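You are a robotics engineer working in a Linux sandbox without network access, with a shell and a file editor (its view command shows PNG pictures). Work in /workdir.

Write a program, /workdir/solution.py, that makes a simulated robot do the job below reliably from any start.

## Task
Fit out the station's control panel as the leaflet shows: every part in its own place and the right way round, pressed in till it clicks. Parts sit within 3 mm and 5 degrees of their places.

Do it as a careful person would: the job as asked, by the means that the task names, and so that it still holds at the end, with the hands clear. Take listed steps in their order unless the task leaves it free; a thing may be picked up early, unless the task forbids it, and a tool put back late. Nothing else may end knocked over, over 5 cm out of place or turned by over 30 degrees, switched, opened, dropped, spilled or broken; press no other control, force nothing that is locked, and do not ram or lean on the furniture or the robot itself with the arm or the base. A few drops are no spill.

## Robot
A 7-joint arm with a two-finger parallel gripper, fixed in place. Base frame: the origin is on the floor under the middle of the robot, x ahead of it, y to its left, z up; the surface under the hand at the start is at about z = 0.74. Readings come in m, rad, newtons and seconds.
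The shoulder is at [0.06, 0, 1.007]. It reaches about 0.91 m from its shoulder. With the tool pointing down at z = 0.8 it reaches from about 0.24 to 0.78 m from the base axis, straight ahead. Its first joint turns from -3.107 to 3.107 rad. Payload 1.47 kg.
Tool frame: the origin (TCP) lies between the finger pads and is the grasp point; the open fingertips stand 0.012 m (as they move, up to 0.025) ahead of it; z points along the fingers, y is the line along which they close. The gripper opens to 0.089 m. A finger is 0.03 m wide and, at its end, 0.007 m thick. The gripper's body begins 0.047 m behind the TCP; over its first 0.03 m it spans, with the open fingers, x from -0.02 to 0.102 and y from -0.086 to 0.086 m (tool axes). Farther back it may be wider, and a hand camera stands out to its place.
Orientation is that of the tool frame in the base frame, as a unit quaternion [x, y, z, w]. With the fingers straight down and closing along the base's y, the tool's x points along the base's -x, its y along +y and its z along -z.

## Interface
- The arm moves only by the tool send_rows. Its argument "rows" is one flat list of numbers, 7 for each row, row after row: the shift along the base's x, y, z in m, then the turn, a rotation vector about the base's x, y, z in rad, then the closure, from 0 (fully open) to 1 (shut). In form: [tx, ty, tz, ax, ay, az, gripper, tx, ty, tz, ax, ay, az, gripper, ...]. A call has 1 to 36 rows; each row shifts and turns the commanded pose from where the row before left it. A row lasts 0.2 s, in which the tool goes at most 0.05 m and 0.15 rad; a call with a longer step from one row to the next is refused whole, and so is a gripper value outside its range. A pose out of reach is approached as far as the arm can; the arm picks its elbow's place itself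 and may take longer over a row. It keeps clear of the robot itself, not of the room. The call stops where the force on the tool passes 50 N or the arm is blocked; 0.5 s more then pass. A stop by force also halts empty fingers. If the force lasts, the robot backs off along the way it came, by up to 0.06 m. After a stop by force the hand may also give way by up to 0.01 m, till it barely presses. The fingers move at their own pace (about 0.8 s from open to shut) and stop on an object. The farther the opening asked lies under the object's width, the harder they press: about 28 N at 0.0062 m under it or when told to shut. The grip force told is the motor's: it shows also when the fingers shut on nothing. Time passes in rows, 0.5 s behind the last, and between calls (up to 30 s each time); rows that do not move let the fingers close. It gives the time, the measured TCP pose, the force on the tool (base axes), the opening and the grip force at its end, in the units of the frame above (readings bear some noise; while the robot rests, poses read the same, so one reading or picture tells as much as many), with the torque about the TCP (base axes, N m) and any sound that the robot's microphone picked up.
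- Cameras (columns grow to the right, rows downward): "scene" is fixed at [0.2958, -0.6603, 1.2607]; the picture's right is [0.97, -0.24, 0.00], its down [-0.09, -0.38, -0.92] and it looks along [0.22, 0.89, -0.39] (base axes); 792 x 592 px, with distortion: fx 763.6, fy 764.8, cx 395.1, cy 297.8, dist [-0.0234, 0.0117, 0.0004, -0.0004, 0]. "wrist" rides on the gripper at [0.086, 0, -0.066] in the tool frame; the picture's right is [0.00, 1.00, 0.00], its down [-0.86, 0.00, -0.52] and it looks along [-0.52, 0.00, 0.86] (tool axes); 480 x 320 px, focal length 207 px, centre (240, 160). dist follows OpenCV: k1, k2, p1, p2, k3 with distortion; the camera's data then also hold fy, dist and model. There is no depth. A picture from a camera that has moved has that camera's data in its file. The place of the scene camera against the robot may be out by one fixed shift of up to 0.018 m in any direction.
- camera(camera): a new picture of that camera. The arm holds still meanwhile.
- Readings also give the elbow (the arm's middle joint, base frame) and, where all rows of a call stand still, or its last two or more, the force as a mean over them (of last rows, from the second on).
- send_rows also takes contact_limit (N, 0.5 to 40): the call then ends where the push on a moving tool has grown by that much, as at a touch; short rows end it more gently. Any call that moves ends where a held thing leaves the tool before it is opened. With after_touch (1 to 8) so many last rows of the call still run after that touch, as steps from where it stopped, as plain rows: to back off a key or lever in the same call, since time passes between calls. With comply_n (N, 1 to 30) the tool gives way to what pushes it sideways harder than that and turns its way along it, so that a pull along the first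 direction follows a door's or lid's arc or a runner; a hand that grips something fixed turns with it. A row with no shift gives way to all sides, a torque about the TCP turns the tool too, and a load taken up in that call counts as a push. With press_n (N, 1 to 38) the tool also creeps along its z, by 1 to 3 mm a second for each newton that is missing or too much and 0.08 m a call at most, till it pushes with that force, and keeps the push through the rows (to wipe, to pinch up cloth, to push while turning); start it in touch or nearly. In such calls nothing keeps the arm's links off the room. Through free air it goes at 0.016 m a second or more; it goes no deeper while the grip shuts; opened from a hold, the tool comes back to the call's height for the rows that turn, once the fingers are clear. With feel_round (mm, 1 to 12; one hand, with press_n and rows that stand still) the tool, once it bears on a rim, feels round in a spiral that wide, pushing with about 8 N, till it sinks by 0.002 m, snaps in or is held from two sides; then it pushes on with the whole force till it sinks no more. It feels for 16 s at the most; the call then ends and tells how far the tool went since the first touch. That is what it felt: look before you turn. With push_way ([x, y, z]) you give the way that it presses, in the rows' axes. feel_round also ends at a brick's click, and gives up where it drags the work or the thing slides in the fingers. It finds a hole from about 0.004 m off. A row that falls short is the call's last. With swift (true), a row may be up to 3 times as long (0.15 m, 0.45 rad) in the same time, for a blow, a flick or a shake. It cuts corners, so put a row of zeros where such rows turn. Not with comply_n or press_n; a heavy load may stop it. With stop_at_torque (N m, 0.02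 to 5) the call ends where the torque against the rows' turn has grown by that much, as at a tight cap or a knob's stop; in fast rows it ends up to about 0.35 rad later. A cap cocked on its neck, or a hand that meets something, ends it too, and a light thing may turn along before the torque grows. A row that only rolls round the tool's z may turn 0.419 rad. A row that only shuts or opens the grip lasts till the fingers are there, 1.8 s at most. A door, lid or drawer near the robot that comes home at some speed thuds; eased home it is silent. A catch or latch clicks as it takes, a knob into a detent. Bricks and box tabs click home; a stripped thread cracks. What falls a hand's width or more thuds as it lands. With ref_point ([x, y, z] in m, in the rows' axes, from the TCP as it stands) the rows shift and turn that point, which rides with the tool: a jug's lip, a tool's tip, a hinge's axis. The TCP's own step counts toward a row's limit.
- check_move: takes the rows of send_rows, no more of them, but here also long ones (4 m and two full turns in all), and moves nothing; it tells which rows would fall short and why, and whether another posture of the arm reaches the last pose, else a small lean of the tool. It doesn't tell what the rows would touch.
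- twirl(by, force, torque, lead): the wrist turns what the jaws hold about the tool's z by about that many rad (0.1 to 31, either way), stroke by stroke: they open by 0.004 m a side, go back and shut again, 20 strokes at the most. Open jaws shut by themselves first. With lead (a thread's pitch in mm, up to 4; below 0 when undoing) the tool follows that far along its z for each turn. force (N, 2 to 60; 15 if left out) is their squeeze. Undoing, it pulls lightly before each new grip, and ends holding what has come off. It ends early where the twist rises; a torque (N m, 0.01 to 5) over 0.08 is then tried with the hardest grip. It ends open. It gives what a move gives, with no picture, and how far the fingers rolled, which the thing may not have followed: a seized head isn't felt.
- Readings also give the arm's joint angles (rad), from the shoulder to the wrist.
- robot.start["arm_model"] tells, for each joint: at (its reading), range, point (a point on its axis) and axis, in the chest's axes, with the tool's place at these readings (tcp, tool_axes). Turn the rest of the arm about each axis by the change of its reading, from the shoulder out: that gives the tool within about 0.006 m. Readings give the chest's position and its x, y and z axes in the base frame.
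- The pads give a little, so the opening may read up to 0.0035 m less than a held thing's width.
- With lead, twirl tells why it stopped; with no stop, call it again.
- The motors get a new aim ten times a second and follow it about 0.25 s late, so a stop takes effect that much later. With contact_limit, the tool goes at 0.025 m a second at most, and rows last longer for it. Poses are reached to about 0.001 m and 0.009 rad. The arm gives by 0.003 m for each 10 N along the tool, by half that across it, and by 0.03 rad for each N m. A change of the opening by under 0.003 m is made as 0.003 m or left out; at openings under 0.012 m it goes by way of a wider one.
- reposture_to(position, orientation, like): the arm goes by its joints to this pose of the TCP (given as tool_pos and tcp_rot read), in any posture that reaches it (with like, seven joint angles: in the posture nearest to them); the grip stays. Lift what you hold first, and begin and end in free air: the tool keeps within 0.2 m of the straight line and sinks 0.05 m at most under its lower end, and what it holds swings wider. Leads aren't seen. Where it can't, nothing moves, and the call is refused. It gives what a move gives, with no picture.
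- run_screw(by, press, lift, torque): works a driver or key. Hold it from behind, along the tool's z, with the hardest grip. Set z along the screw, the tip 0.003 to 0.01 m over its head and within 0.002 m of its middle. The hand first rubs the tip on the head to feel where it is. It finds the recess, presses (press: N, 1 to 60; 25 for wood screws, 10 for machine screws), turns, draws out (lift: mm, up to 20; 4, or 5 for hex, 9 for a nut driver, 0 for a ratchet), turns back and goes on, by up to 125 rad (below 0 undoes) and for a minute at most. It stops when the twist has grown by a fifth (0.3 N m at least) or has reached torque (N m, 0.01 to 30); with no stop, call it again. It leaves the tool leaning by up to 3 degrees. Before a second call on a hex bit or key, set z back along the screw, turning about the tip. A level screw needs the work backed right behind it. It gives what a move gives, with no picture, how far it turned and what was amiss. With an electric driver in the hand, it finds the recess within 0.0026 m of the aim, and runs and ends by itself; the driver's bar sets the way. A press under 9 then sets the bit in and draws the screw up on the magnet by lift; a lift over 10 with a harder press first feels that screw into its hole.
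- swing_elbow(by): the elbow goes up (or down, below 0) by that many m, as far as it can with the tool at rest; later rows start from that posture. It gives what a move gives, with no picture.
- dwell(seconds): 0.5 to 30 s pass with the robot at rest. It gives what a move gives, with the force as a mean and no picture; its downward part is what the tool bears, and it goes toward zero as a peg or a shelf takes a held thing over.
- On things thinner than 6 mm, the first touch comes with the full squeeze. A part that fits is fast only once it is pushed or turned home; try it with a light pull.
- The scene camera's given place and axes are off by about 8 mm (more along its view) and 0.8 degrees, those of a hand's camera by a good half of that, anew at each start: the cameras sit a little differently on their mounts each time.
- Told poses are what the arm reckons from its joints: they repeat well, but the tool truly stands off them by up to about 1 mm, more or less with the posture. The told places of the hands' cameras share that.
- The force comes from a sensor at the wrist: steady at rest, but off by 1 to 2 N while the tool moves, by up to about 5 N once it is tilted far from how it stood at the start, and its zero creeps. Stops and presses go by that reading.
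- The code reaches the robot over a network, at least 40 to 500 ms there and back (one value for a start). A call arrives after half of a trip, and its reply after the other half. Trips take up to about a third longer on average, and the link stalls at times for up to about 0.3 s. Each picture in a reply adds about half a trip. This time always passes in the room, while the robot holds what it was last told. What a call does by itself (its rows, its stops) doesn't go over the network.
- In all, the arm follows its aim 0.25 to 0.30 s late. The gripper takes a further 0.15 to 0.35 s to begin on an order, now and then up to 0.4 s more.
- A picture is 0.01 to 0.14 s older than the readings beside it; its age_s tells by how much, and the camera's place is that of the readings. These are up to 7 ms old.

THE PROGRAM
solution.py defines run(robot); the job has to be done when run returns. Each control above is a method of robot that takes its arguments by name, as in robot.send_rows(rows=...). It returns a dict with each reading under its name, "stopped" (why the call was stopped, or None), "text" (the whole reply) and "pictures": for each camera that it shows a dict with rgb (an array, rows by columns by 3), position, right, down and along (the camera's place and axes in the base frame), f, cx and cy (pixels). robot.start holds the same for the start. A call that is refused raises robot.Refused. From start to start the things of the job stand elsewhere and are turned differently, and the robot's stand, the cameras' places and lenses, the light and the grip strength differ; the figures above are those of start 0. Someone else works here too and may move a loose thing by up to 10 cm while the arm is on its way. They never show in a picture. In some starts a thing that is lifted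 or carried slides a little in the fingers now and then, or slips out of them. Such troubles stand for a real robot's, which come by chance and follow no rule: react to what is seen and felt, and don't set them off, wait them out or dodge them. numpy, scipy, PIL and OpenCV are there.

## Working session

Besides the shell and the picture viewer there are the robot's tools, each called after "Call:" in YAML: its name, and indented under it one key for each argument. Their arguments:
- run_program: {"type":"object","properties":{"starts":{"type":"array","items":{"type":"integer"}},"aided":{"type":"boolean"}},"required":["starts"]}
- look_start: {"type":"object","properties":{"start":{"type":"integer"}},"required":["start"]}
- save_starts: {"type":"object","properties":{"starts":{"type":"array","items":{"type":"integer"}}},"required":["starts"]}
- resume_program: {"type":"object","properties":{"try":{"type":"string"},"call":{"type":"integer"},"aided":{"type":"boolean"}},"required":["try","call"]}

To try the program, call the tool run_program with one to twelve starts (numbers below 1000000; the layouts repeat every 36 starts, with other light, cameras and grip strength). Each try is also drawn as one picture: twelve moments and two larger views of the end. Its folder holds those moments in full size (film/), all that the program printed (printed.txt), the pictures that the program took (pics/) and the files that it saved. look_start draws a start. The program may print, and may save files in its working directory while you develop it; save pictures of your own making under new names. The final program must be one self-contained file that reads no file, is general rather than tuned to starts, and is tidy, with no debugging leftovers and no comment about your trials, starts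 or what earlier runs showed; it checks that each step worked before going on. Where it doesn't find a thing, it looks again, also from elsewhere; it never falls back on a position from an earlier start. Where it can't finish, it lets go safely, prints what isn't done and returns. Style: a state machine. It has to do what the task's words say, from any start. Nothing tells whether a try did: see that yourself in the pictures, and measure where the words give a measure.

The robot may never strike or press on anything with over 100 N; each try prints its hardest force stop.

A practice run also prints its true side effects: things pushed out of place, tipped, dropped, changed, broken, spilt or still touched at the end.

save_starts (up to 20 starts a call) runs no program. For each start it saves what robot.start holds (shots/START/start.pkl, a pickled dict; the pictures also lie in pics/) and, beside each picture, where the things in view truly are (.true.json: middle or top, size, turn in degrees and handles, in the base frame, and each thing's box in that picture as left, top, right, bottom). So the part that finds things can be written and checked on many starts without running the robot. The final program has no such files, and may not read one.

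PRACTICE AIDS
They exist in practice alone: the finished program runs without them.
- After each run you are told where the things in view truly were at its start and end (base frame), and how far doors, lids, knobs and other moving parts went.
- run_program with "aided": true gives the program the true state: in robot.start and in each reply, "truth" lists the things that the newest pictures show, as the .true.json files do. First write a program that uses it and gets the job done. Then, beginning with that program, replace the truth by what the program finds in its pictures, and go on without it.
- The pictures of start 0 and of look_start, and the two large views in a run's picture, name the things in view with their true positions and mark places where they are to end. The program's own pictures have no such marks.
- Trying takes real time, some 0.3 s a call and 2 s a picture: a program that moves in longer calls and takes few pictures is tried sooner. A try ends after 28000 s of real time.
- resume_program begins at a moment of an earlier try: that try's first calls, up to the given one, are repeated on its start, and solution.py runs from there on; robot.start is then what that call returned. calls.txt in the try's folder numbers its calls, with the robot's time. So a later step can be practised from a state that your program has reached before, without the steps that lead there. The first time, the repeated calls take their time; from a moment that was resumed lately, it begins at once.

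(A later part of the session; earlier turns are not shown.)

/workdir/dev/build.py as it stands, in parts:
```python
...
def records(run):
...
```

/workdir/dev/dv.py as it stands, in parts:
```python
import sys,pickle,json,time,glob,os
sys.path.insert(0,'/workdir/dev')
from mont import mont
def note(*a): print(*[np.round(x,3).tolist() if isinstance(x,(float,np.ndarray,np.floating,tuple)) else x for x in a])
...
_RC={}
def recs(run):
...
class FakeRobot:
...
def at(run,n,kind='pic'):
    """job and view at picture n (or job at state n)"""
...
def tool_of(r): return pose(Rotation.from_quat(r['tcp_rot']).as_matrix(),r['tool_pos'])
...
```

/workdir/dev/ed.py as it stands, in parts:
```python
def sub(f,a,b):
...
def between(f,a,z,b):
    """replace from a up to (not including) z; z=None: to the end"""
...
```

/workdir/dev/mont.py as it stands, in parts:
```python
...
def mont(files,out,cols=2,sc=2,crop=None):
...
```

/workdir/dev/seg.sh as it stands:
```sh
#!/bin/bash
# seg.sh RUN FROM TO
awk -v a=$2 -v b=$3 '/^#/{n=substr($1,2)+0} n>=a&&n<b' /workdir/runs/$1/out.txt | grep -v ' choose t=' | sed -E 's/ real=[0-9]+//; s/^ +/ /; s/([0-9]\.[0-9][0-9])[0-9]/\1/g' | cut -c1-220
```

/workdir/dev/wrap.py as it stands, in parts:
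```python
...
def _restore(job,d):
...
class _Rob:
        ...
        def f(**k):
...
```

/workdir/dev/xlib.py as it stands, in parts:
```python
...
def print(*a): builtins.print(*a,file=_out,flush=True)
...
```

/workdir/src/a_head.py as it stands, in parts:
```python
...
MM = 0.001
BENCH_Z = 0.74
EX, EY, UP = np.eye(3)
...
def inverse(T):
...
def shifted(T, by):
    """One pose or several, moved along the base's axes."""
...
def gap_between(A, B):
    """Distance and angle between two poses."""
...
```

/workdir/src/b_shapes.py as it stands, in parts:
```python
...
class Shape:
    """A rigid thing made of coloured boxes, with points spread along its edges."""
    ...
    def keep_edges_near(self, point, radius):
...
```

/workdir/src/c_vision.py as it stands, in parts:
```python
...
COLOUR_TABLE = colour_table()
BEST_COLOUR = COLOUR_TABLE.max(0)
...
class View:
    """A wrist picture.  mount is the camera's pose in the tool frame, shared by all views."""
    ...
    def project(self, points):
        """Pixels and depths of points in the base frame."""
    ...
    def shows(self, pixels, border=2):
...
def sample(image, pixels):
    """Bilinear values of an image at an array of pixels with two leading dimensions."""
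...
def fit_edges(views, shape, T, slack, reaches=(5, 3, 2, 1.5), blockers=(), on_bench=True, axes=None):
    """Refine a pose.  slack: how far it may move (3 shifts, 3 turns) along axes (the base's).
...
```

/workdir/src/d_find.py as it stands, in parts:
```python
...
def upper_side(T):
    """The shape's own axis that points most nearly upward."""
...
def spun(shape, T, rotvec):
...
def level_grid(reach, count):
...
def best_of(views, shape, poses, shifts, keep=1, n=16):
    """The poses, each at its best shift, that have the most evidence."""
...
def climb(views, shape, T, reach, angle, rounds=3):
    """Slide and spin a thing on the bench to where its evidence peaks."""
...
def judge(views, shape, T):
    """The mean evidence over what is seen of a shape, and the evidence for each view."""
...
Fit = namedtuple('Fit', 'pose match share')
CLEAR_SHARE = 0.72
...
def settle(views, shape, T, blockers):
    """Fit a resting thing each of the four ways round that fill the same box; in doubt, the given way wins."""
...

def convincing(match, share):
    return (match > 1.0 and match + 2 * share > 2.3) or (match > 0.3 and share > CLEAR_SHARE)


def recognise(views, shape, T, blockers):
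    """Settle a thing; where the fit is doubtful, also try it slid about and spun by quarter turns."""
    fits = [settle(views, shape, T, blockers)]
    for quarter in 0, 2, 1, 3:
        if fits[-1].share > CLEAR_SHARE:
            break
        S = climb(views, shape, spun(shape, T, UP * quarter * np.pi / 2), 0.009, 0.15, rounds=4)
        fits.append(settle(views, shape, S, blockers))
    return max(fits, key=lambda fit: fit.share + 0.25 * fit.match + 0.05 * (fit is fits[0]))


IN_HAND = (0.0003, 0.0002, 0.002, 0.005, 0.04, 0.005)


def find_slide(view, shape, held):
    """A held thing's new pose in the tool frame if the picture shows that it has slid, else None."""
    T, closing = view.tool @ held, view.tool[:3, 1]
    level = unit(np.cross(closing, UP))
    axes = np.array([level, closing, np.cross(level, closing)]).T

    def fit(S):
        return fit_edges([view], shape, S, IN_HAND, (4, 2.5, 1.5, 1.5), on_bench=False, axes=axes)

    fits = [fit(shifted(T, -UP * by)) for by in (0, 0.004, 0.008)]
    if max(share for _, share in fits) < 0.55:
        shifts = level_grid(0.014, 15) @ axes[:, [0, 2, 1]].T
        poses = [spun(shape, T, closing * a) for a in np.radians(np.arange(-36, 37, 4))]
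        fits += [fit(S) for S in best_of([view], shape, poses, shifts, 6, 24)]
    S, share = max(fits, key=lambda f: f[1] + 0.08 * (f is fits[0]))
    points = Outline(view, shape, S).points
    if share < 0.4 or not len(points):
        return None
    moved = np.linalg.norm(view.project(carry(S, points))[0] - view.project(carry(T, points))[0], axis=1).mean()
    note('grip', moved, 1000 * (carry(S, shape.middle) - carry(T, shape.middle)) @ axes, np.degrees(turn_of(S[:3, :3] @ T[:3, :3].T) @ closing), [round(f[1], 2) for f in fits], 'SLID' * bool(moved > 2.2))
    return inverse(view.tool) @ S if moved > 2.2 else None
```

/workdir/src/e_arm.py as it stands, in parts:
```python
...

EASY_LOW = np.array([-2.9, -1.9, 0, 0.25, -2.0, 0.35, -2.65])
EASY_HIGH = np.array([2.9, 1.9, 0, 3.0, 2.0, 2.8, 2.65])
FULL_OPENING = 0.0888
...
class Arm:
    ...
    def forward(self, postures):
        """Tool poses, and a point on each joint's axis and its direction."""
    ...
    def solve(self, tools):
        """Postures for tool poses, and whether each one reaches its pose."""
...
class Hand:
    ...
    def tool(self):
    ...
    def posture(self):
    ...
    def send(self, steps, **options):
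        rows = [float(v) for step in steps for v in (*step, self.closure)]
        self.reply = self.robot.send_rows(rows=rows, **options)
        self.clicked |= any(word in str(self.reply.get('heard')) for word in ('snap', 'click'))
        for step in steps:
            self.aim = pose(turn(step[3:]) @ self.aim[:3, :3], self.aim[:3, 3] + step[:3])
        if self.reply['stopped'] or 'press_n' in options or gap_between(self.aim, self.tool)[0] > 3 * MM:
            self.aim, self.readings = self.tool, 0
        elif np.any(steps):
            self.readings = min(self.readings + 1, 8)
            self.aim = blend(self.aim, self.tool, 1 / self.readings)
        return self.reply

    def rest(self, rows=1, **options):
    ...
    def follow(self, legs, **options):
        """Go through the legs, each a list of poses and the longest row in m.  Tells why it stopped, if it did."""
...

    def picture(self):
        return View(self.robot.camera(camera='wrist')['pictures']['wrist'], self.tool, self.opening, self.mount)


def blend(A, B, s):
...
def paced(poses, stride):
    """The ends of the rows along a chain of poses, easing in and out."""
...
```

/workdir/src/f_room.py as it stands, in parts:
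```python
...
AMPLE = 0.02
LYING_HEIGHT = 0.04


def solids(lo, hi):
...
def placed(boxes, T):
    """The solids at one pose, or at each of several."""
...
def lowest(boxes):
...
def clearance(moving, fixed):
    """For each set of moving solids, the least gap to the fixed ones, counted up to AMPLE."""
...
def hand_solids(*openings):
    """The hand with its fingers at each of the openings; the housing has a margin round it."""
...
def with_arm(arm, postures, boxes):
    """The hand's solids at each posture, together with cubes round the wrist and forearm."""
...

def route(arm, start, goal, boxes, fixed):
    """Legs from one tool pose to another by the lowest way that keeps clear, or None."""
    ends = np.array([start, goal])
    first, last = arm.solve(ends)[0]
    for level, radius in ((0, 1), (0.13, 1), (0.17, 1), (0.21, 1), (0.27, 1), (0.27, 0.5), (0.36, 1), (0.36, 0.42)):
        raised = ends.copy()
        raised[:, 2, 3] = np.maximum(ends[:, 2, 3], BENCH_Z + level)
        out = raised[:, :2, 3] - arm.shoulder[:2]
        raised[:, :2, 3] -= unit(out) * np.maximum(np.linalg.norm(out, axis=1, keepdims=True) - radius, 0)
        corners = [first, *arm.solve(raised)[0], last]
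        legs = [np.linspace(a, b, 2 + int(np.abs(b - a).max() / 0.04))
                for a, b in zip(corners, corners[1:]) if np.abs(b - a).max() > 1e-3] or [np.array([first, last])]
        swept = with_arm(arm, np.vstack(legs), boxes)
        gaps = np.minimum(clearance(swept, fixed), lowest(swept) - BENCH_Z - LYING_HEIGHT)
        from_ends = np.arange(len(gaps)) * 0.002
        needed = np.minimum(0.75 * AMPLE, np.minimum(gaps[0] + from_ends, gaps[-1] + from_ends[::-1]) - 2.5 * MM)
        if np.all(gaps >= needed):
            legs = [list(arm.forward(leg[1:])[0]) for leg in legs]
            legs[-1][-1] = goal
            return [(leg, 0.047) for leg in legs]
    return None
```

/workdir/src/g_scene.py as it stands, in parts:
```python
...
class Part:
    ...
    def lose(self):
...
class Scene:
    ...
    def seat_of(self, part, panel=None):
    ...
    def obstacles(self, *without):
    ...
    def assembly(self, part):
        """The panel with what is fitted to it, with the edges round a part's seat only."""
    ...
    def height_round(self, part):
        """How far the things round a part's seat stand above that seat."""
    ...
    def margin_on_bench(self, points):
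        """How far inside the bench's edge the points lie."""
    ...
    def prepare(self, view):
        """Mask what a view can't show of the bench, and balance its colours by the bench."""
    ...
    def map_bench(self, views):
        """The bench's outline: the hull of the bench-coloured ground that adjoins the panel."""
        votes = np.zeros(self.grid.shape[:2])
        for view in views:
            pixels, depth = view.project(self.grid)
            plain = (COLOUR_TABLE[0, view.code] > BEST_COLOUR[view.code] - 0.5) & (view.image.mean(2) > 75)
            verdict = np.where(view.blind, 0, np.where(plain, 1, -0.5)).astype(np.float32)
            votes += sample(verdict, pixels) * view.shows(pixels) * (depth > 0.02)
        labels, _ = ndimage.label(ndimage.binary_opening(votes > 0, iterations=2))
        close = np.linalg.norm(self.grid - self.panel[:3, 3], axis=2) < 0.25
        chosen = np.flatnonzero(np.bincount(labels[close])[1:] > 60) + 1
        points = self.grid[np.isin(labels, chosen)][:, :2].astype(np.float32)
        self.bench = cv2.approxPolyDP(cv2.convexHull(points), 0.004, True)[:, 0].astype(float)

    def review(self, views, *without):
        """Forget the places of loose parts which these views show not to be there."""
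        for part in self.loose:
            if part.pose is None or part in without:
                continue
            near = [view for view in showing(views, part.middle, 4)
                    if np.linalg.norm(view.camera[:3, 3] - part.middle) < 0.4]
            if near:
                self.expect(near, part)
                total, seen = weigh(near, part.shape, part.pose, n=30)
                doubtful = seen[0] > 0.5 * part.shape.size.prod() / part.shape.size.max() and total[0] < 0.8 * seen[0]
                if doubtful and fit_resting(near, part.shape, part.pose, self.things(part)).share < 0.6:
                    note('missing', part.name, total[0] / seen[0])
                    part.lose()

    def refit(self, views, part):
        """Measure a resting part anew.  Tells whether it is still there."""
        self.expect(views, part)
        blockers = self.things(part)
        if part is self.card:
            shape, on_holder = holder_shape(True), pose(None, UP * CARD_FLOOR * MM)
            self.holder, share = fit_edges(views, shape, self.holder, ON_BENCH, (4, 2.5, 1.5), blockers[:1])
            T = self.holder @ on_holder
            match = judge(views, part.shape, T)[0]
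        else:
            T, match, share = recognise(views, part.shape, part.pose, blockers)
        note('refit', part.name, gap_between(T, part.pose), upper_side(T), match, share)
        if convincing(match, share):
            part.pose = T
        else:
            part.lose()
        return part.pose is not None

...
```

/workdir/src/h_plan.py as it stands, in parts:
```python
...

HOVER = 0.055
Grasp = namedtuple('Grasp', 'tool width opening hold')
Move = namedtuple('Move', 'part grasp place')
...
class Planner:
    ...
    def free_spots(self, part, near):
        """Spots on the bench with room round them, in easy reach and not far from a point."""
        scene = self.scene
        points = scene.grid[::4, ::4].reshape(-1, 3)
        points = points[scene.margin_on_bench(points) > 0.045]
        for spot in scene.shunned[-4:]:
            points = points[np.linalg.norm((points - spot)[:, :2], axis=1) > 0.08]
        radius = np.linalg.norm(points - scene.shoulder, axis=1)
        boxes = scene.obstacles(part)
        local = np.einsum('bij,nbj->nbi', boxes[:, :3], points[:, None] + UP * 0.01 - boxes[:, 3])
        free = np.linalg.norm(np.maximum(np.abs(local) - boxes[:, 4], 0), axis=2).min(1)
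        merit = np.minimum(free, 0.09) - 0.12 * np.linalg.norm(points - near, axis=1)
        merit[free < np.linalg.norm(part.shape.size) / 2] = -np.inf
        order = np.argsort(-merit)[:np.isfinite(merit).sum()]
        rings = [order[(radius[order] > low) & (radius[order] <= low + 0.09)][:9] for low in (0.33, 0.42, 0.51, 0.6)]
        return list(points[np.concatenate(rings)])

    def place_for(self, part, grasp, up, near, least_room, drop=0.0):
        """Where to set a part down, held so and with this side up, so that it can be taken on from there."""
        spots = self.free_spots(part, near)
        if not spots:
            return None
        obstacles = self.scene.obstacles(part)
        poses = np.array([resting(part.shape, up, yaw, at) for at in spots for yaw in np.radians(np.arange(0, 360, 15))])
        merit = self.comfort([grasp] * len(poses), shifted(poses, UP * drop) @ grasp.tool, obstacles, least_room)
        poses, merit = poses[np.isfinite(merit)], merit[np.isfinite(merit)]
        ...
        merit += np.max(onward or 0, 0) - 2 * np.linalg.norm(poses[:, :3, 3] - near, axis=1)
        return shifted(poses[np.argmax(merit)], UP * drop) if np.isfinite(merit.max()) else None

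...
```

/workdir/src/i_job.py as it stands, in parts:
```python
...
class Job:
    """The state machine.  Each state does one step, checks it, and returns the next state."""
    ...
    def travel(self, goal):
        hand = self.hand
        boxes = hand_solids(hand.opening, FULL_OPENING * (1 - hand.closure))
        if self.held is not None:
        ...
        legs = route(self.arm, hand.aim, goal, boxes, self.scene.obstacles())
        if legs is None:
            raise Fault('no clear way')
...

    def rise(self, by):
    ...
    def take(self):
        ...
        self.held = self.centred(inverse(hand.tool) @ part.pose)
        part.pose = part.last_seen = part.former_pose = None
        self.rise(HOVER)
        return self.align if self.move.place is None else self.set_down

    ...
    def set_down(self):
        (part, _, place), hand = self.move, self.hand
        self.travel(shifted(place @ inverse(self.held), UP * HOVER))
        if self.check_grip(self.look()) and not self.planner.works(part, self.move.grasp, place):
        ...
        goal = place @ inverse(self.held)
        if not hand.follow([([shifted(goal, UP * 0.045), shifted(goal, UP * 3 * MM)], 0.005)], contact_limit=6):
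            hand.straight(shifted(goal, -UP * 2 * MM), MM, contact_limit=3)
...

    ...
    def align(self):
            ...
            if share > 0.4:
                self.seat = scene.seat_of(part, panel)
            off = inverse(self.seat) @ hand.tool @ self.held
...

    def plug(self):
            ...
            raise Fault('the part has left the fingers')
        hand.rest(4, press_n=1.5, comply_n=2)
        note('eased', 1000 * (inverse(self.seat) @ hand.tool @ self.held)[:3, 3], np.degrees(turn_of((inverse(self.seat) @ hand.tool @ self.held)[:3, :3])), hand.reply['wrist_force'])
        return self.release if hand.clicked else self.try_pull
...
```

View /workdir/v/a.png

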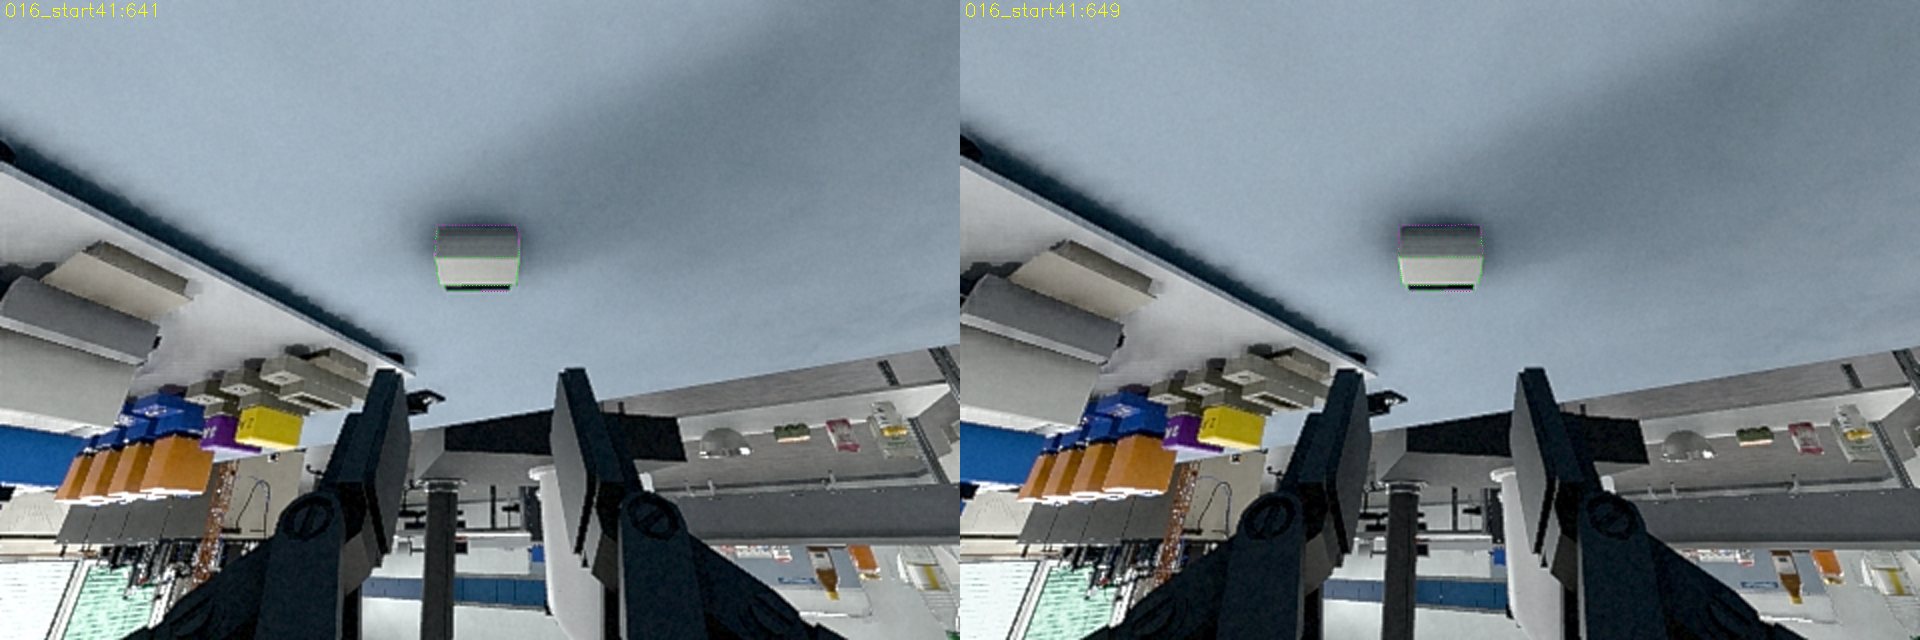

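```bash
cd /workdir && bash dev/seg.sh 016_start44 437 484 | grep "grip\|seat\|touch\|press\|eased\|pull\|#" | cut -c1-130; echo; bash dev/seg.sh 016_start41 338 349 | grep "grip\|seat\|touch\|press\|eased\|pull\|SOUND"| cut -c1-130; grep -h " locate " runs/016*/out.txt | grep -v "processor.*\[-\?0.0" | awk '$NF<0.62{print $2,$3,$(NF-1),$NF}' | sort -k4 -n | tr '\n' ';' | cut -c1-900; python dev/plugs.py 016 | awk 'NR%8==0' | cut -c1-170
```

```text
#437 take t=1110
#440 align t=1118
 grip 0.45 [0.24 0.25 -0.20] -0.50 [0.91 0.37 0.28] 
 seat [-1.84 1.16 -0.50] 0.59 off [1.94 0.53 19.06] [0.17 0.12 -0.01]
 grip 0.46 [0.16 0.26 -0.13] -0.33 [0.92 0.29 0.43] 
 seat [-1.83 0.99 -0.66] 0.59 off [-0.09 0.15 10.13] [0.17 0.12 0.04]
#444 plug t=1124
 touch [-0.58 0.50 6.83] False
 press 10 [-0.69 0.80 6.72] [0.11 -0.02 0.19] [-2.5 -1.4 10.6] False
 press 18 [-0.66 1.45 6.23] [0.13 0.23 0.19] [-3.2 -2.2 17.9] False
 press 27 [0.06 1.73 5.24] [0.60 0.30 0.04] [-1.4 -2.8 25.4] False
 press 36 [1.48 1.68 3.64] [1.30 0.09 -0.05] [-2.3 -4.3 34.2] False
 eased [1.89 -0.16 4.14] [1.66 0.12 -0.10] [3.4 4.4 3.7]
#450 try_pull t=1135
 pull False None
#452 align t=1139
 grip 1.18 [-0.40 0.18 1.35] -0.22 [0.71 0.35 0.19] 
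 seat [-1.81 1.25 -0.09] 0.53 off [2.50 1.07 18.45] [-0.14 -0.00 -0.13]
 grip 1.58 [-0.05 0.18 1.97] -4.57 [0.73 0.47 0.33] 
 seat [-1.91 1.19 -0.51] 0.54 off [-0.29 0.05 9.17] [-0.14 -0.00 -0.08]
#456 plug t=1143
 touch [-1.49 1.12 4.76] False
 press 10 [-1.91 1.32 4.28] [0.23 0.27 -0.08] [-1 -0.6 9.9] False
 press 18 [-2.05 1.50 4.09] [0.19 0.38 -0.08] [-2.8 -2.3 17.8] False
 eased [-1.22 0.09 4.27] [0.88 -0.07 -0.08] [1.5 2.1 3]
#460 try_pull t=1151
 pull False None
#462 put_away t=1155
#462 set_down t=1155
 grip 1.74 [0.56 0.22 1.16] -10.03 [0.83 0.34 0.16] 
#468 inspect t=1169
#470 take t=1170
#473 align t=1179
 grip 0.53 [-0.07 0.26 0.10] -1.20 [0.84 0.25 0.32] 
 seat [-2.07 1.35 -0.54] 0.62 off [2.66 0.20 17.79] [0.07 0.08 -0.08]
 grip 0.52 [-0.26 0.23 0.02] -0.11 [0.93 0.39 0.38] 
 seat [-1.79 1.34 -0.63] 0.62 off [-0.36 -0.12 9.68] [0.07 0.09 -0.06]
#477 plug t=1185
 touch [1.04 0.44 4.98] False
 press 10 [1.45 1.93 4.28] [0.47 0.01 -0.06] [-2.5 -2.5 10.3] False
 press 18 [1.06 1.08 0.19] [-0.33 0.17 -0.06] [-3.7 -3.3 17.3] True
 eased [0.98 0.16 0.39] [0.28 0.17 -0.06] [3.2 4 0.8]
#481 release t=1192

 grip 0.15 [0.02 0.02 0.06] -0.75 [0.94 0.39 0.31] 
 seat [-0.81 0.02 -0.03] 0.79 off [0.10 0.68 18.06] [0.05 0.24 0.23]
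 grip 0.14 [-0.06 0.03 0.21] -0.73 [0.97 0.5 0.46] 
 seat [-0.85 -0.20 0.00] 0.78 off [-0.16 -0.12 9.62] [0.05 0.24 0.23]
 touch [-0.30 0.44 1.32] False
 press 10 [-0.33 1.18 1.12] [0.20 0.17 0.23] [-2.2 -3.1 9.9] False
 press 18 [0.12 0.95 -0.17] [0.26 0.32 0.19] [-2.9 -4.2 16] True
 SOUND pop
 eased [0.44 -0.12 0.32] [0.82 0.18 -0.01] [0.3 0.4 3.3]
processor module 1.86 0.15;white fuse 1.64 0.15;processor module 2.08 0.46;input module 2.68 0.57;
  #241 t.power [-0.0 0.2 1.4] P10[-0.0 1.0 1.1] P18 E[0.3 0.3 -0.0] [0.7 0.0 0.2]  OK
  #481 relay4 [0.0 0.4 8.0] P10[-0.1 0.5 5.7][-2.9 -2.4 10.1] P18 P27 E[0.2 0.5 -0.1] [1.2 0.0 0.1]  OK
  #185 output [-0.4 0.2 5.2] P10[-0.6 0.4 4.4] P18 E[-0.6 0.4 -0.4] [0.3 0.2 -0.1]  OK
  #449 relay1 [-0.4 -0.0 7.4] P10[-0.6 0.0 5.3][-2.9 -3.4 9.7] P18 P27 E[-0.4 0.5 -0.7] [0.8 0.1 -0.1]  OK
  #59 power [-0.8 0.3 4.8] P10[-1.1 0.3 3.4] P18 E[-1.0 0.1 -0.9] [0.4 0.0 -0.2]  OK
  #286 t.outpu [0.5 0.1 1.4] P10[0.3 0.8 1.0] P18 E[0.1 0.2 0.0] [0.5 -0.1 -0.1]  OK
  #650 yellow [-0.3 0.2 6.0] P10[0.0 0.3 4.9] P18 E[-0.2 0.2 -0.4] [0.4 -0.1 -0.0]  OK
  #390 t.power [0.0 0.0 1.4] P10[0.0 0.8 1.3] P18 E[0.7 0.0 0.3] [0.8 0.1 -0.1]  OK
  #611 relay3 [0.2 0.4 7.0] P10[0.2 0.5 5.7][-0.6 -3 10] P18 P27 E[0.1 0.6 -0.3] [1.0 0.1 -0.0]  OK
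  #115 input [-0.4 -0.3 5.7] P10[-0.1 -0.3 4.1] P18 E[-0.4 -0.5 -0.0] [0.1 -0.0 -0.1]  OK
  #392 memoryc [0.1 0.2 5.7] P10[0.5 0.3 0.1] E[0.4 0.0 0.0] [0.3 -0.1 -0.1]  OK
016_start47
  #304 t.input [0.1 0.7 1.3] P10[0.2 1.0 1.1] P18 E[-0.0 0.2 0.4] [0.8 -0.2 -0.0]  OK
  #553 purple [-0.5 -0.1 7.2] P10[-0.4 0.0 4.9] P18 E[-0.4 -0.2 -0.4] [0.2 -0.2 0.0]  OK
  #186 analogu [-0.4 -0.3 5.6] P10[-0.5 -0.3 3.8] P18 E[-0.6 -0.2 -0.2] [0.2 -0.0 0.1]  OK
  #413 relay2 [-0.2 -0.0 7.5] P10[-0.1 0.1 5.7][-2.2 -1.1 9.6] P18 P27 E[-0.0 0.1 0.0] [1.2 -0.0 -0.3]  OK
  #109 process [-0.3 0.2 5.6] P10[-0.3 0.5 3.7] P18 E[-0.3 0.5 -0.5] [0.1 0.1 -0.0]  OK
  #401 t.analo [-0.0 0.2 4.9] P10[0.3 1.6 1.4] P18 E[-0.2 0.6 0.0] [0.5 -0.1 -0.0]  OK
  #683 white [-0.2 -0.0 7.5] P10[-0.0 0.2 5.1] P18 E[0.0 0.1 -0.1] [0.6 -0.2 -0.2]  OK
```

```bash
cd /workdir && cat > dev/t22.py <<'E'
from dv import *
from dv import _restore
import dv
dv.note=lambda *a:None
out=[]
for d in sorted(glob.glob('/workdir/runs/016*/log.pkl')):
    name=d.split('/')[-2]; R=recs(name)
    for r in R:
        if r[0]=='state' and r[2]=='release':
            j=Job(FakeRobot(R[0][2])); _restore(j,r[3]); part=j.move.part
            if not part.host: continue
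            true=j.hand.tool@j.held
            job,v=at(name,r[1]); part=job.move.part; sc=job.scene; held=[(part.shape,v.tool@job.held)]
            panel,sh=fit_edges([v],sc.assembly(part),sc.panel,ON_PANEL,(3,2,1.5),held)
            a=sc.seat_of(part,panel)
            others=[(p.shape,sc.seat_of(p,panel)) for p in sc.parts if p.fitted and p is not part.host]+[(sc.panel_shape,panel)]
            shape=Shape(part.host.shape.boxes).keep_edges_near(part.seat[:3,3],0.036)
            H,s2=fit_edges([v],shape,sc.seat_of(part.host,panel),(0.001,0.001,0.0002,0.003,0.003,0.01),(3,2,1.5),held+others,on_bench=False)
            b=H@part.seat; c=sc.seat_of(part)
            e=[1000*(inverse(x)@true)[:2,3] for x in (c,a,b)]; out.append(np.r_[e[0],e[1],e[2],sh,s2])
    dv._RC.clear()
out=np.array(out); print(out.mean(0).round(2),out.std(0).round(2),np.abs(out).max(0).round(2),out[:,-1].min(),sep='\n')
E
python dev/t22.py
```

```text
[-0.11 -0.14  0.23  0.21  0.29  0.13  0.73  0.72]
[0.41 0.31 0.37 0.34 0.51 0.39 0.09 0.09]
[1.3  0.88 1.15 0.85 2.37 0.85 0.87 0.86]
0.5308817163775424
```

```bash
cd /workdir && cat > dev/t23.py <<'E'
from dv import *
from dv import _restore
out=[]
for d in sorted(glob.glob(f'/workdir/runs/{sys.argv[1]}*/log.pkl')):
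    name=d.split('/')[-2]; R=list(records(name)); j=Job(FakeRobot(R[0][2]))
    for r in R:
        if r[0]=='state' and r[2]=='release':
            _restore(j,r[3]); part=j.move.part; c=j.scene.seat_of(part)
            out.append(np.r_[1000*(inverse(c)@j.hand.tool@j.held)[:2,3],1000*(inverse(c)@j.seat)[:2,3]])
out=np.array(out)
for w in 0,0.3,0.5,0.7,1: e=out[:,:2]-w*out[:,2:]; print(w,e.mean(0).round(2),np.sqrt((e**2).mean(0)).round(2),np.abs(e).max(0).round(2))
E
python dev/t23.py 016; cat dev/ed.py
```

```text
0 [-0.21 -0.  ] [0.48 0.25] [1.48 0.88]
0.3 [-0.18  0.04] [0.46 0.24] [1.31 0.65]
0.5 [-0.16  0.07] [0.46 0.26] [1.24 0.62]
0.7 [-0.13  0.1 ] [0.47 0.28] [1.25 0.68]
1 [-0.1   0.15] [0.5  0.33] [1.27 0.85]
def sub(f,a,b):
    f='/workdir/src/'+f if '/' not in f else f
    s=open(f).read(); assert s.count(a)==1,(f,s.count(a),a[:80]); open(f,'w').write(s.replace(a,b))
def between(f,a,z,b):
    """replace from a up to (not including) z; z=None: to the end"""
    f='/workdir/src/'+f; s=open(f).read(); assert s.count(a)==1,(f,s.count(a),a); i=s.index(a); j=len(s) if z is None else s.index(z,i+1); open(f,'w').write(s[:i]+b+s[j:])
```

```bash
cd /workdir && cat > dev/t24.py <<'E'
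from dv import *
from dv import _restore
ims=[]
for name in sys.argv[1:]:
    R=recs(name); st=[r for r in R if r[0]=='state' and r[2]=='choose'][0]; job=Job(FakeRobot(R[0][2])); _restore(job,st[3]); sc=job.scene
    for p in sc.parts: p.pose=None
    sc.bench=sc.holder=None
    V=[sc.prepare(View(r[2]['wrist'],tool_of(r[3]['reply']),0.0888,job.hand.mount)) for r in R if r[0]=='pic' and r[1]<=18]
    votes=np.zeros(sc.grid.shape[:2])
    for view in V:
        pixels, depth = view.project(sc.grid)
        plain = (COLOUR_TABLE[0, view.code] > BEST_COLOUR[view.code] - 0.5) & (view.image.mean(2) > 75)
        votes += sample(np.where(view.blind, 0, np.where(plain, 1, -0.5)).astype(np.float32), pixels) * view.shows(pixels) * (depth > 0.02)
    sc.map_bench(V)
    im=np.repeat(np.clip(128+40*votes,0,255).astype(np.uint8)[...,None],3,2); im=cv2.resize(im,None,fx=1.5,fy=1.5)
    P=((sc.bench-sc.grid[0,0,:2])/sc.CELL*1.5)[:,::-1].astype(np.int32); cv2.polylines(im,[P],True,(0,0,255)); ims.append(im)
mont(ims,'v/a.png',3,1)
E
rm -f v/a.png; python dev/t24.py 016_start44 016_start46 016_start47
```

```text
(no output)
```

View /workdir/v/a.png

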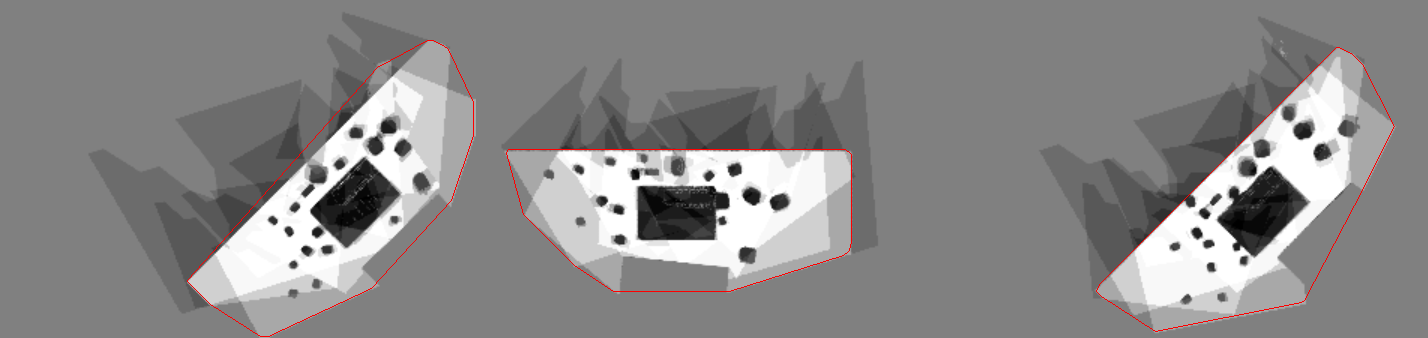

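```bash
cd /workdir && cat > /tmp/e1.py <<'E'
import sys; sys.path.insert(0,'/workdir/dev')
from ed import *
# --- arm
sub('e_arm.py',"EASY_LOW = np.array([-2.9,","EASY_LOW = np.array([-2.1,")
sub('e_arm.py',"EASY_HIGH = np.array([2.9,","EASY_HIGH = np.array([1.72,")
sub('e_arm.py',"""        self.clicked |= any(word in str(self.reply.get('heard')) for word in ('snap', 'click'))
""","""        heard = str(self.reply.get('heard'))
        self.clicked = (self.clicked or 'snap' in heard or 'click' in heard) and 'pop' not in heard
""")
sub('e_arm.py',"""    def picture(self):""","""    def lift_elbow(self):
        \"\"\"The elbow strays sideways as the arm works; the plans count on it being up.\"\"\"
        for _ in range(5):
            if abs(self.posture[2]) > 0.5:
                self.reply = self.robot.swing_elbow(by=0.3)

    def picture(self):""")
# --- routes
sub('f_room.py',"LYING_HEIGHT = 0.04\n","LYING_HEIGHT = 0.04\nLIFTS = np.arange(0, 0.25, 0.01)\n")
sub('f_room.py','''def route(arm, start, goal, boxes, fixed):
    """Legs from one tool pose to another by the lowest way that keeps clear, or None."""''','''def cheapest_way(costs):
    """One column for each row of a table, moving by one column at most, with the least sum; or None."""
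    totals = [costs[0]]
    for row in costs[1:]:
        totals.append(row + np.minimum(totals[-1], ndimage.minimum_filter1d(totals[-1], 3) + 0.005))
    way = [np.argmin(totals[-1])]
    for total in totals[-2::-1]:
        change = np.abs(np.arange(len(total)) - way[-1])
        way.append(np.argmin(np.where(change > 1, np.inf, total + 0.005 * change)))
    return way[::-1] if np.isfinite(totals[-1].min()) else None


def low_route(arm, start, goal, boxes, fixed):
    """Legs that carry a thing straight and low over whatever lies in its way, or None."""
    first, last = arm.solve([start, goal])[0]
    count = 3 + int(max(np.abs(last - first).max() / 0.05, gap_between(start, goal)[0] / 0.012))
    sweep = arm.forward(np.linspace(first, last, count))[0]
    line, heights = np.linspace(start[:3, 3], goal[:3, 3], count), min(start[2, 3], goal[2, 3]) + LIFTS
    for straightness in 1, 0.75, 0.5:
        tools = np.repeat(shifted(sweep, straightness * (line - sweep[:, :3, 3]))[:, None], len(heights), 1)
        tools[..., 2, 3] = heights
        postures, reached = arm.solve(tools.reshape(-1, 4, 4))
        swept = with_arm(arm, postures, boxes)
        gaps = np.minimum(clearance(swept, fixed), lowest(swept) - BENCH_Z - 0.006)
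        danger = np.where(reached & (gaps > 0.004), 30 * np.maximum(0.75 * AMPLE - gaps, 0), np.inf).reshape(count, -1)
        costs = ndimage.maximum_filter1d(danger, 5, axis=0) + LIFTS
        costs[0, heights < start[2, 3] - 0.005] = costs[-1, heights < goal[2, 3] - 0.005] = np.inf
        way = cheapest_way(costs)
        if way:
            chain = list(tools[np.arange(count), way])
            return [(chain[:1], 0.035)] * bool(way[0]) + [(chain[1:], 0.035), ([goal], 0.035)]
    return None


def high_route(arm, start, goal, boxes, fixed):
    """Legs from one tool pose to another that sweep over the bench at a height that keeps clear, or None."""''')
# --- finding
between('d_find.py',"def convincing(","IN_HAND =",'''def convincing(match, share):
    return (match > 1.0 and share > 0.4 and match + 2 * share > 2.3) or (match > 0.3 and share > CLEAR_SHARE)


def confirms(fit, T):
    """Whether a fit bears out an expected pose; that takes less than finding a thing anew."""
    distance, angle = gap_between(fit.pose, T)
    return distance < 0.004 and angle < 0.15 and fit.match > 0 and fit.share > 0.6


def recognise(views, shape, T, blockers):
    """Settle a thing; where the fit is doubtful, also try it slid about and spun by quarter turns."""
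    fits = [settle(views, shape, T, blockers)]
    for quarter in 0, 2, 1, 3:
        if fits[-1].share > CLEAR_SHARE:
            break
        S = climb(views, shape, spun(shape, T, UP * quarter * np.pi / 2), 0.009, 0.15, rounds=4)
        fits.append(settle(views, shape, S, blockers))
    return max(fits, key=lambda fit: fit.share + 0.15 * fit.match + 0.08 * (fit is fits[0]))


''')
between('d_find.py',"    fits = [fit(shifted(T, -UP * by))","    points = Outline",'''    def near(S, reach, angle, count):
        poses = [spun(shape, S, closing * a) for a in np.linspace(-angle, angle, count)]
        return poses, level_grid(reach, count) @ axes[:, [0, 2, 1]].T

    fits = [fit(shifted(T, -UP * by)) for by in (0, 0.004, 0.008)]
    if max(share for _, share in fits) < 0.65:
        for S in best_of([view], shape, *near(T, 0.032, 1.1, 17), keep=6, n=24):
            fits.append(fit(best_of([view], shape, *near(S, 0.003, 0.08, 5), n=30)[0]))
    S, share = max(fits, key=lambda f: f[1] + 0.1 * (f is fits[0]))
''')
sub('d_find.py',"if share < 0.4 or not len(points):","note('grip?', [round(f[1], 2) for f in fits]) if share < 0.48 else None\n    if share < 0.48 or not len(points):")
# --- scene
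sub('g_scene.py','''"""The bench's outline: the hull of the bench-coloured ground that adjoins the panel."""''','''"""The bench's outline: the rectangle round the bench-coloured ground that adjoins the panel."""''')
sub('g_scene.py',"binary_opening(votes > 0, iterations=2)","binary_opening(votes > 0, iterations=5)")
sub('g_scene.py',"cv2.approxPolyDP(cv2.convexHull(points), 0.004, True)[:, 0]","cv2.convexHull(cv2.boxPoints(cv2.minAreaRect(points)))[:, 0]")
sub('g_scene.py',"total[0] < 0.8 * seen[0]","total[0] < 0")
between('g_scene.py',"            T = self.holder @ on_holder","        else:\n            part.lose()",'''            fit = Fit(self.holder @ on_holder, judge(views, part.shape, self.holder @ on_holder)[0], share)
        else:
            fit = recognise(views, part.shape, part.pose, blockers)
        note('refit', part.name, gap_between(fit.pose, part.pose), upper_side(fit.pose), fit.match, fit.share)
        if convincing(fit.match, fit.share) or confirms(fit, part.pose):
            part.pose = fit.pose
''')
# --- plan
sub('h_plan.py',"HOVER = 0.055\n","HOVER, LIFT = 0.055, 0.025\nWELL_INSIDE = 0.2\n")
sub('h_plan.py',"""        merit[free <""","""        merit += 0.3 * np.minimum(scene.margin_on_bench(points), WELL_INSIDE)
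        merit[free <""")
sub('h_plan.py',"""        return shifted(poses[np.argmax(merit)]""","""        merit += 12 * np.minimum(self.scene.margin_on_bench(poses[:, :3, 3]), WELL_INSIDE)
        return shifted(poses[np.argmax(merit)]""")
sub('h_plan.py','"""Spots on the bench with room round them, in easy reach and not far from a point."""','"""Spots with room round them, well inside the bench, in easy reach and not far from a point."""')
# --- job
between('i_job.py',"        hand = self.hand\n        boxes = hand_solids(hand.opening","        if legs is None:",'''        hand, fixed = self.hand, self.scene.obstacles()
        boxes, legs = hand_solids(hand.opening, FULL_OPENING * (1 - hand.closure)), None
        hand.lift_elbow()
        if self.held is not None:
            boxes = np.vstack([boxes, placed(self.move.part.solid, self.held)])
            legs = low_route(self.arm, hand.aim, goal, boxes, fixed)
            note('NO LOW ROUTE') if legs is None else None
        legs = legs or high_route(self.arm, hand.aim, goal, boxes, fixed)
''')
sub('i_job.py',"""        part.pose = part.last_seen = part.former_pose = None
        self.rise(HOVER)""","""        part.pose = part.last_seen = part.former_pose = None
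        self.rise(LIFT)""")
sub('i_job.py',"self.travel(shifted(place @ inverse(self.held), UP * HOVER))","self.travel(shifted(place @ inverse(self.held), UP * LIFT))")
sub('i_job.py',"""        if not hand.follow([([shifted(goal, UP * 0.045), shifted(goal, UP * 3 * MM)], 0.005)], contact_limit=6):""",
"""        above = shifted(goal, UP * max(hand.aim[2, 3] - goal[2, 3] - 0.005, 3 * MM))
        if not hand.follow([([above, shifted(goal, UP * 3 * MM)], 0.005)], contact_limit=6):""")
sub('i_job.py',"self.seat = scene.seat_of(part, panel)","self.seat = blend(scene.seat_of(part), scene.seat_of(part, panel), 0.6)")
sub('i_job.py',"""        hand.rest(4, press_n=1.5, comply_n=2)
""","""        for force in force / 2, 4:
            hand.rest(3, press_n=force, comply_n=3)
""")
E
python /tmp/e1.py && cat > dev/t25.py <<'E'
from dv import *
from dv import _restore
import dv
dv.note=lambda *a:None
H=[];n=0;none=0;tt=0
for name in sys.argv[1:]:
    R=recs(name); j=Job(FakeRobot(R[0][2]))
    for r in R:
        if r[0]=='state' and r[2] in('set_down','align'):
            _restore(j,r[3]); part,g,place=j.move; sc=j.scene
            start=shifted(j.hand.aim,-UP*0.03)
            goal=shifted(place@inverse(j.held),UP*LIFT) if r[2]=='set_down' else shifted(sc.seat_of(part),UP*(sc.height_round(part)+.012))@inverse(j.held)
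            if not j.arm.solve([start,goal])[1].all(): continue
            boxes=np.vstack([hand_solids(g.width),placed(part.solid,j.held)]); t=time.time()
            legs=low_route(j.arm,start,goal,boxes,sc.obstacles()); tt+=time.time()-t; n+=1
            if legs is None: none+=1; print(name,r[1],r[2],'none',j.arm.solve([start,goal])[0].round(1).tolist()); continue
            at_=start;P=[]
            for poses,st in legs: P+=paced([at_]+list(poses),st); at_=P[-1]
            P=np.array(P); fine=np.array([blend(a,b,s) for a,b in zip(P,P[1:]) for s in (0,.5)])
            q,ok=j.arm.solve(fine); sw=with_arm(j.arm,q,boxes); low=lowest(placed(placed(part.solid,j.held),fine))-BENCH_Z
            H.append((r[2]=='align',len(P),low.mean(),low.max(),low.min(),clearance(sw,sc.obstacles()).min(),ok.all(),np.abs(np.diff(q,axis=0)).max()*2))
    dv._RC.clear()
H=np.array(H); print(n,none,tt/n)
for k in 0,1: print(np.percentile(H[H[:,0]==k,1:],[0,10,50,90,100],axis=0).round(3))
E
python dev/t25.py 016_start40 016_start41 016_start44 016_start46
```

```text
016_start41 568 set_down none [[0.5, 1.2, 0.0, 0.7, 0.7, 1.0, 1.7], [0.6, 1.2, 0.0, 0.8, -0.6, 1.4, -1.1]]
016_start46 296 set_down none [[-0.9, 1.0, 0.0, 1.0, -0.4, 1.5, -0.8], [-1.4, 1.2, 0.0, 0.9, 0.9, 1.6, -2.2]]
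016_start46 442 set_down none [[-1.0, 1.1, 0.0, 0.9, 0.4, 1.5, 0.7], [-0.6, 1.2, 0.0, 0.8, -0.9, 1.7, 2.2]]
167 3 0.13879651794890444
[[ 5.     0.023  0.024  0.011 -0.003  1.     0.059]
 [ 9.9    0.024  0.025  0.021  0.016  1.     0.116]
 [18.5    0.027  0.032  0.023  0.02   1.     0.144]
 [27.     0.038  0.053  0.025  0.02   1.     0.164]
 [30.     0.093  0.125  0.03   0.02   1.     0.254]]
[[ 5.     0.035  0.054  0.024 -0.005  1.     0.052]
 [10.3    0.04   0.054  0.024  0.014  1.     0.069]
 [18.     0.062  0.105  0.024  0.015  1.     0.117]
 [29.     0.086  0.125  0.026  0.017  1.     0.18 ]
 [33.     0.113  0.134  0.082  0.02   1.     0.197]]
```

```bash
cd /workdir && sed -i 's/^            H.append/            c=clearance(sw,sc.obstacles())\n            if c.min()<0.012: print(name,r[1],r[2],part.name[:9],c.argmin(),len(c),c.min().round(4),c[0].round(4))\n            H.append/' dev/t25.py && python dev/t25.py 016_start40 016_start41 016_start44 016_start46 | grep -v none | head -20
```

```text
016_start40 88 set_down input mod 0 32 0.0049 0.0049
016_start41 170 set_down output mo 0 24 0.0046 0.0046
016_start44 452 align terminal  0 8 -0.005 -0.005
016_start44 462 set_down terminal  0 28 -0.0031 -0.0031
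167 3 0.1392932337915112
[[ 5.     0.023  0.024  0.011 -0.003  1.     0.059]
 [ 9.9    0.024  0.025  0.021  0.016  1.     0.116]
 [18.5    0.027  0.032  0.023  0.02   1.     0.144]
 [27.     0.038  0.053  0.025  0.02   1.     0.164]
 [30.     0.093  0.125  0.03   0.02   1.     0.254]]
[[ 5.     0.035  0.054  0.024 -0.005  1.     0.052]
 [10.3    0.04   0.054  0.024  0.014  1.     0.069]
 [18.     0.062  0.105  0.024  0.015  1.     0.117]
 [29.     0.086  0.125  0.026  0.017  1.     0.18 ]
 [33.     0.113  0.134  0.082  0.02   1.     0.197]]
```

```bash
cd /workdir && python dev/build.py dev
```

```text
(no output)
```

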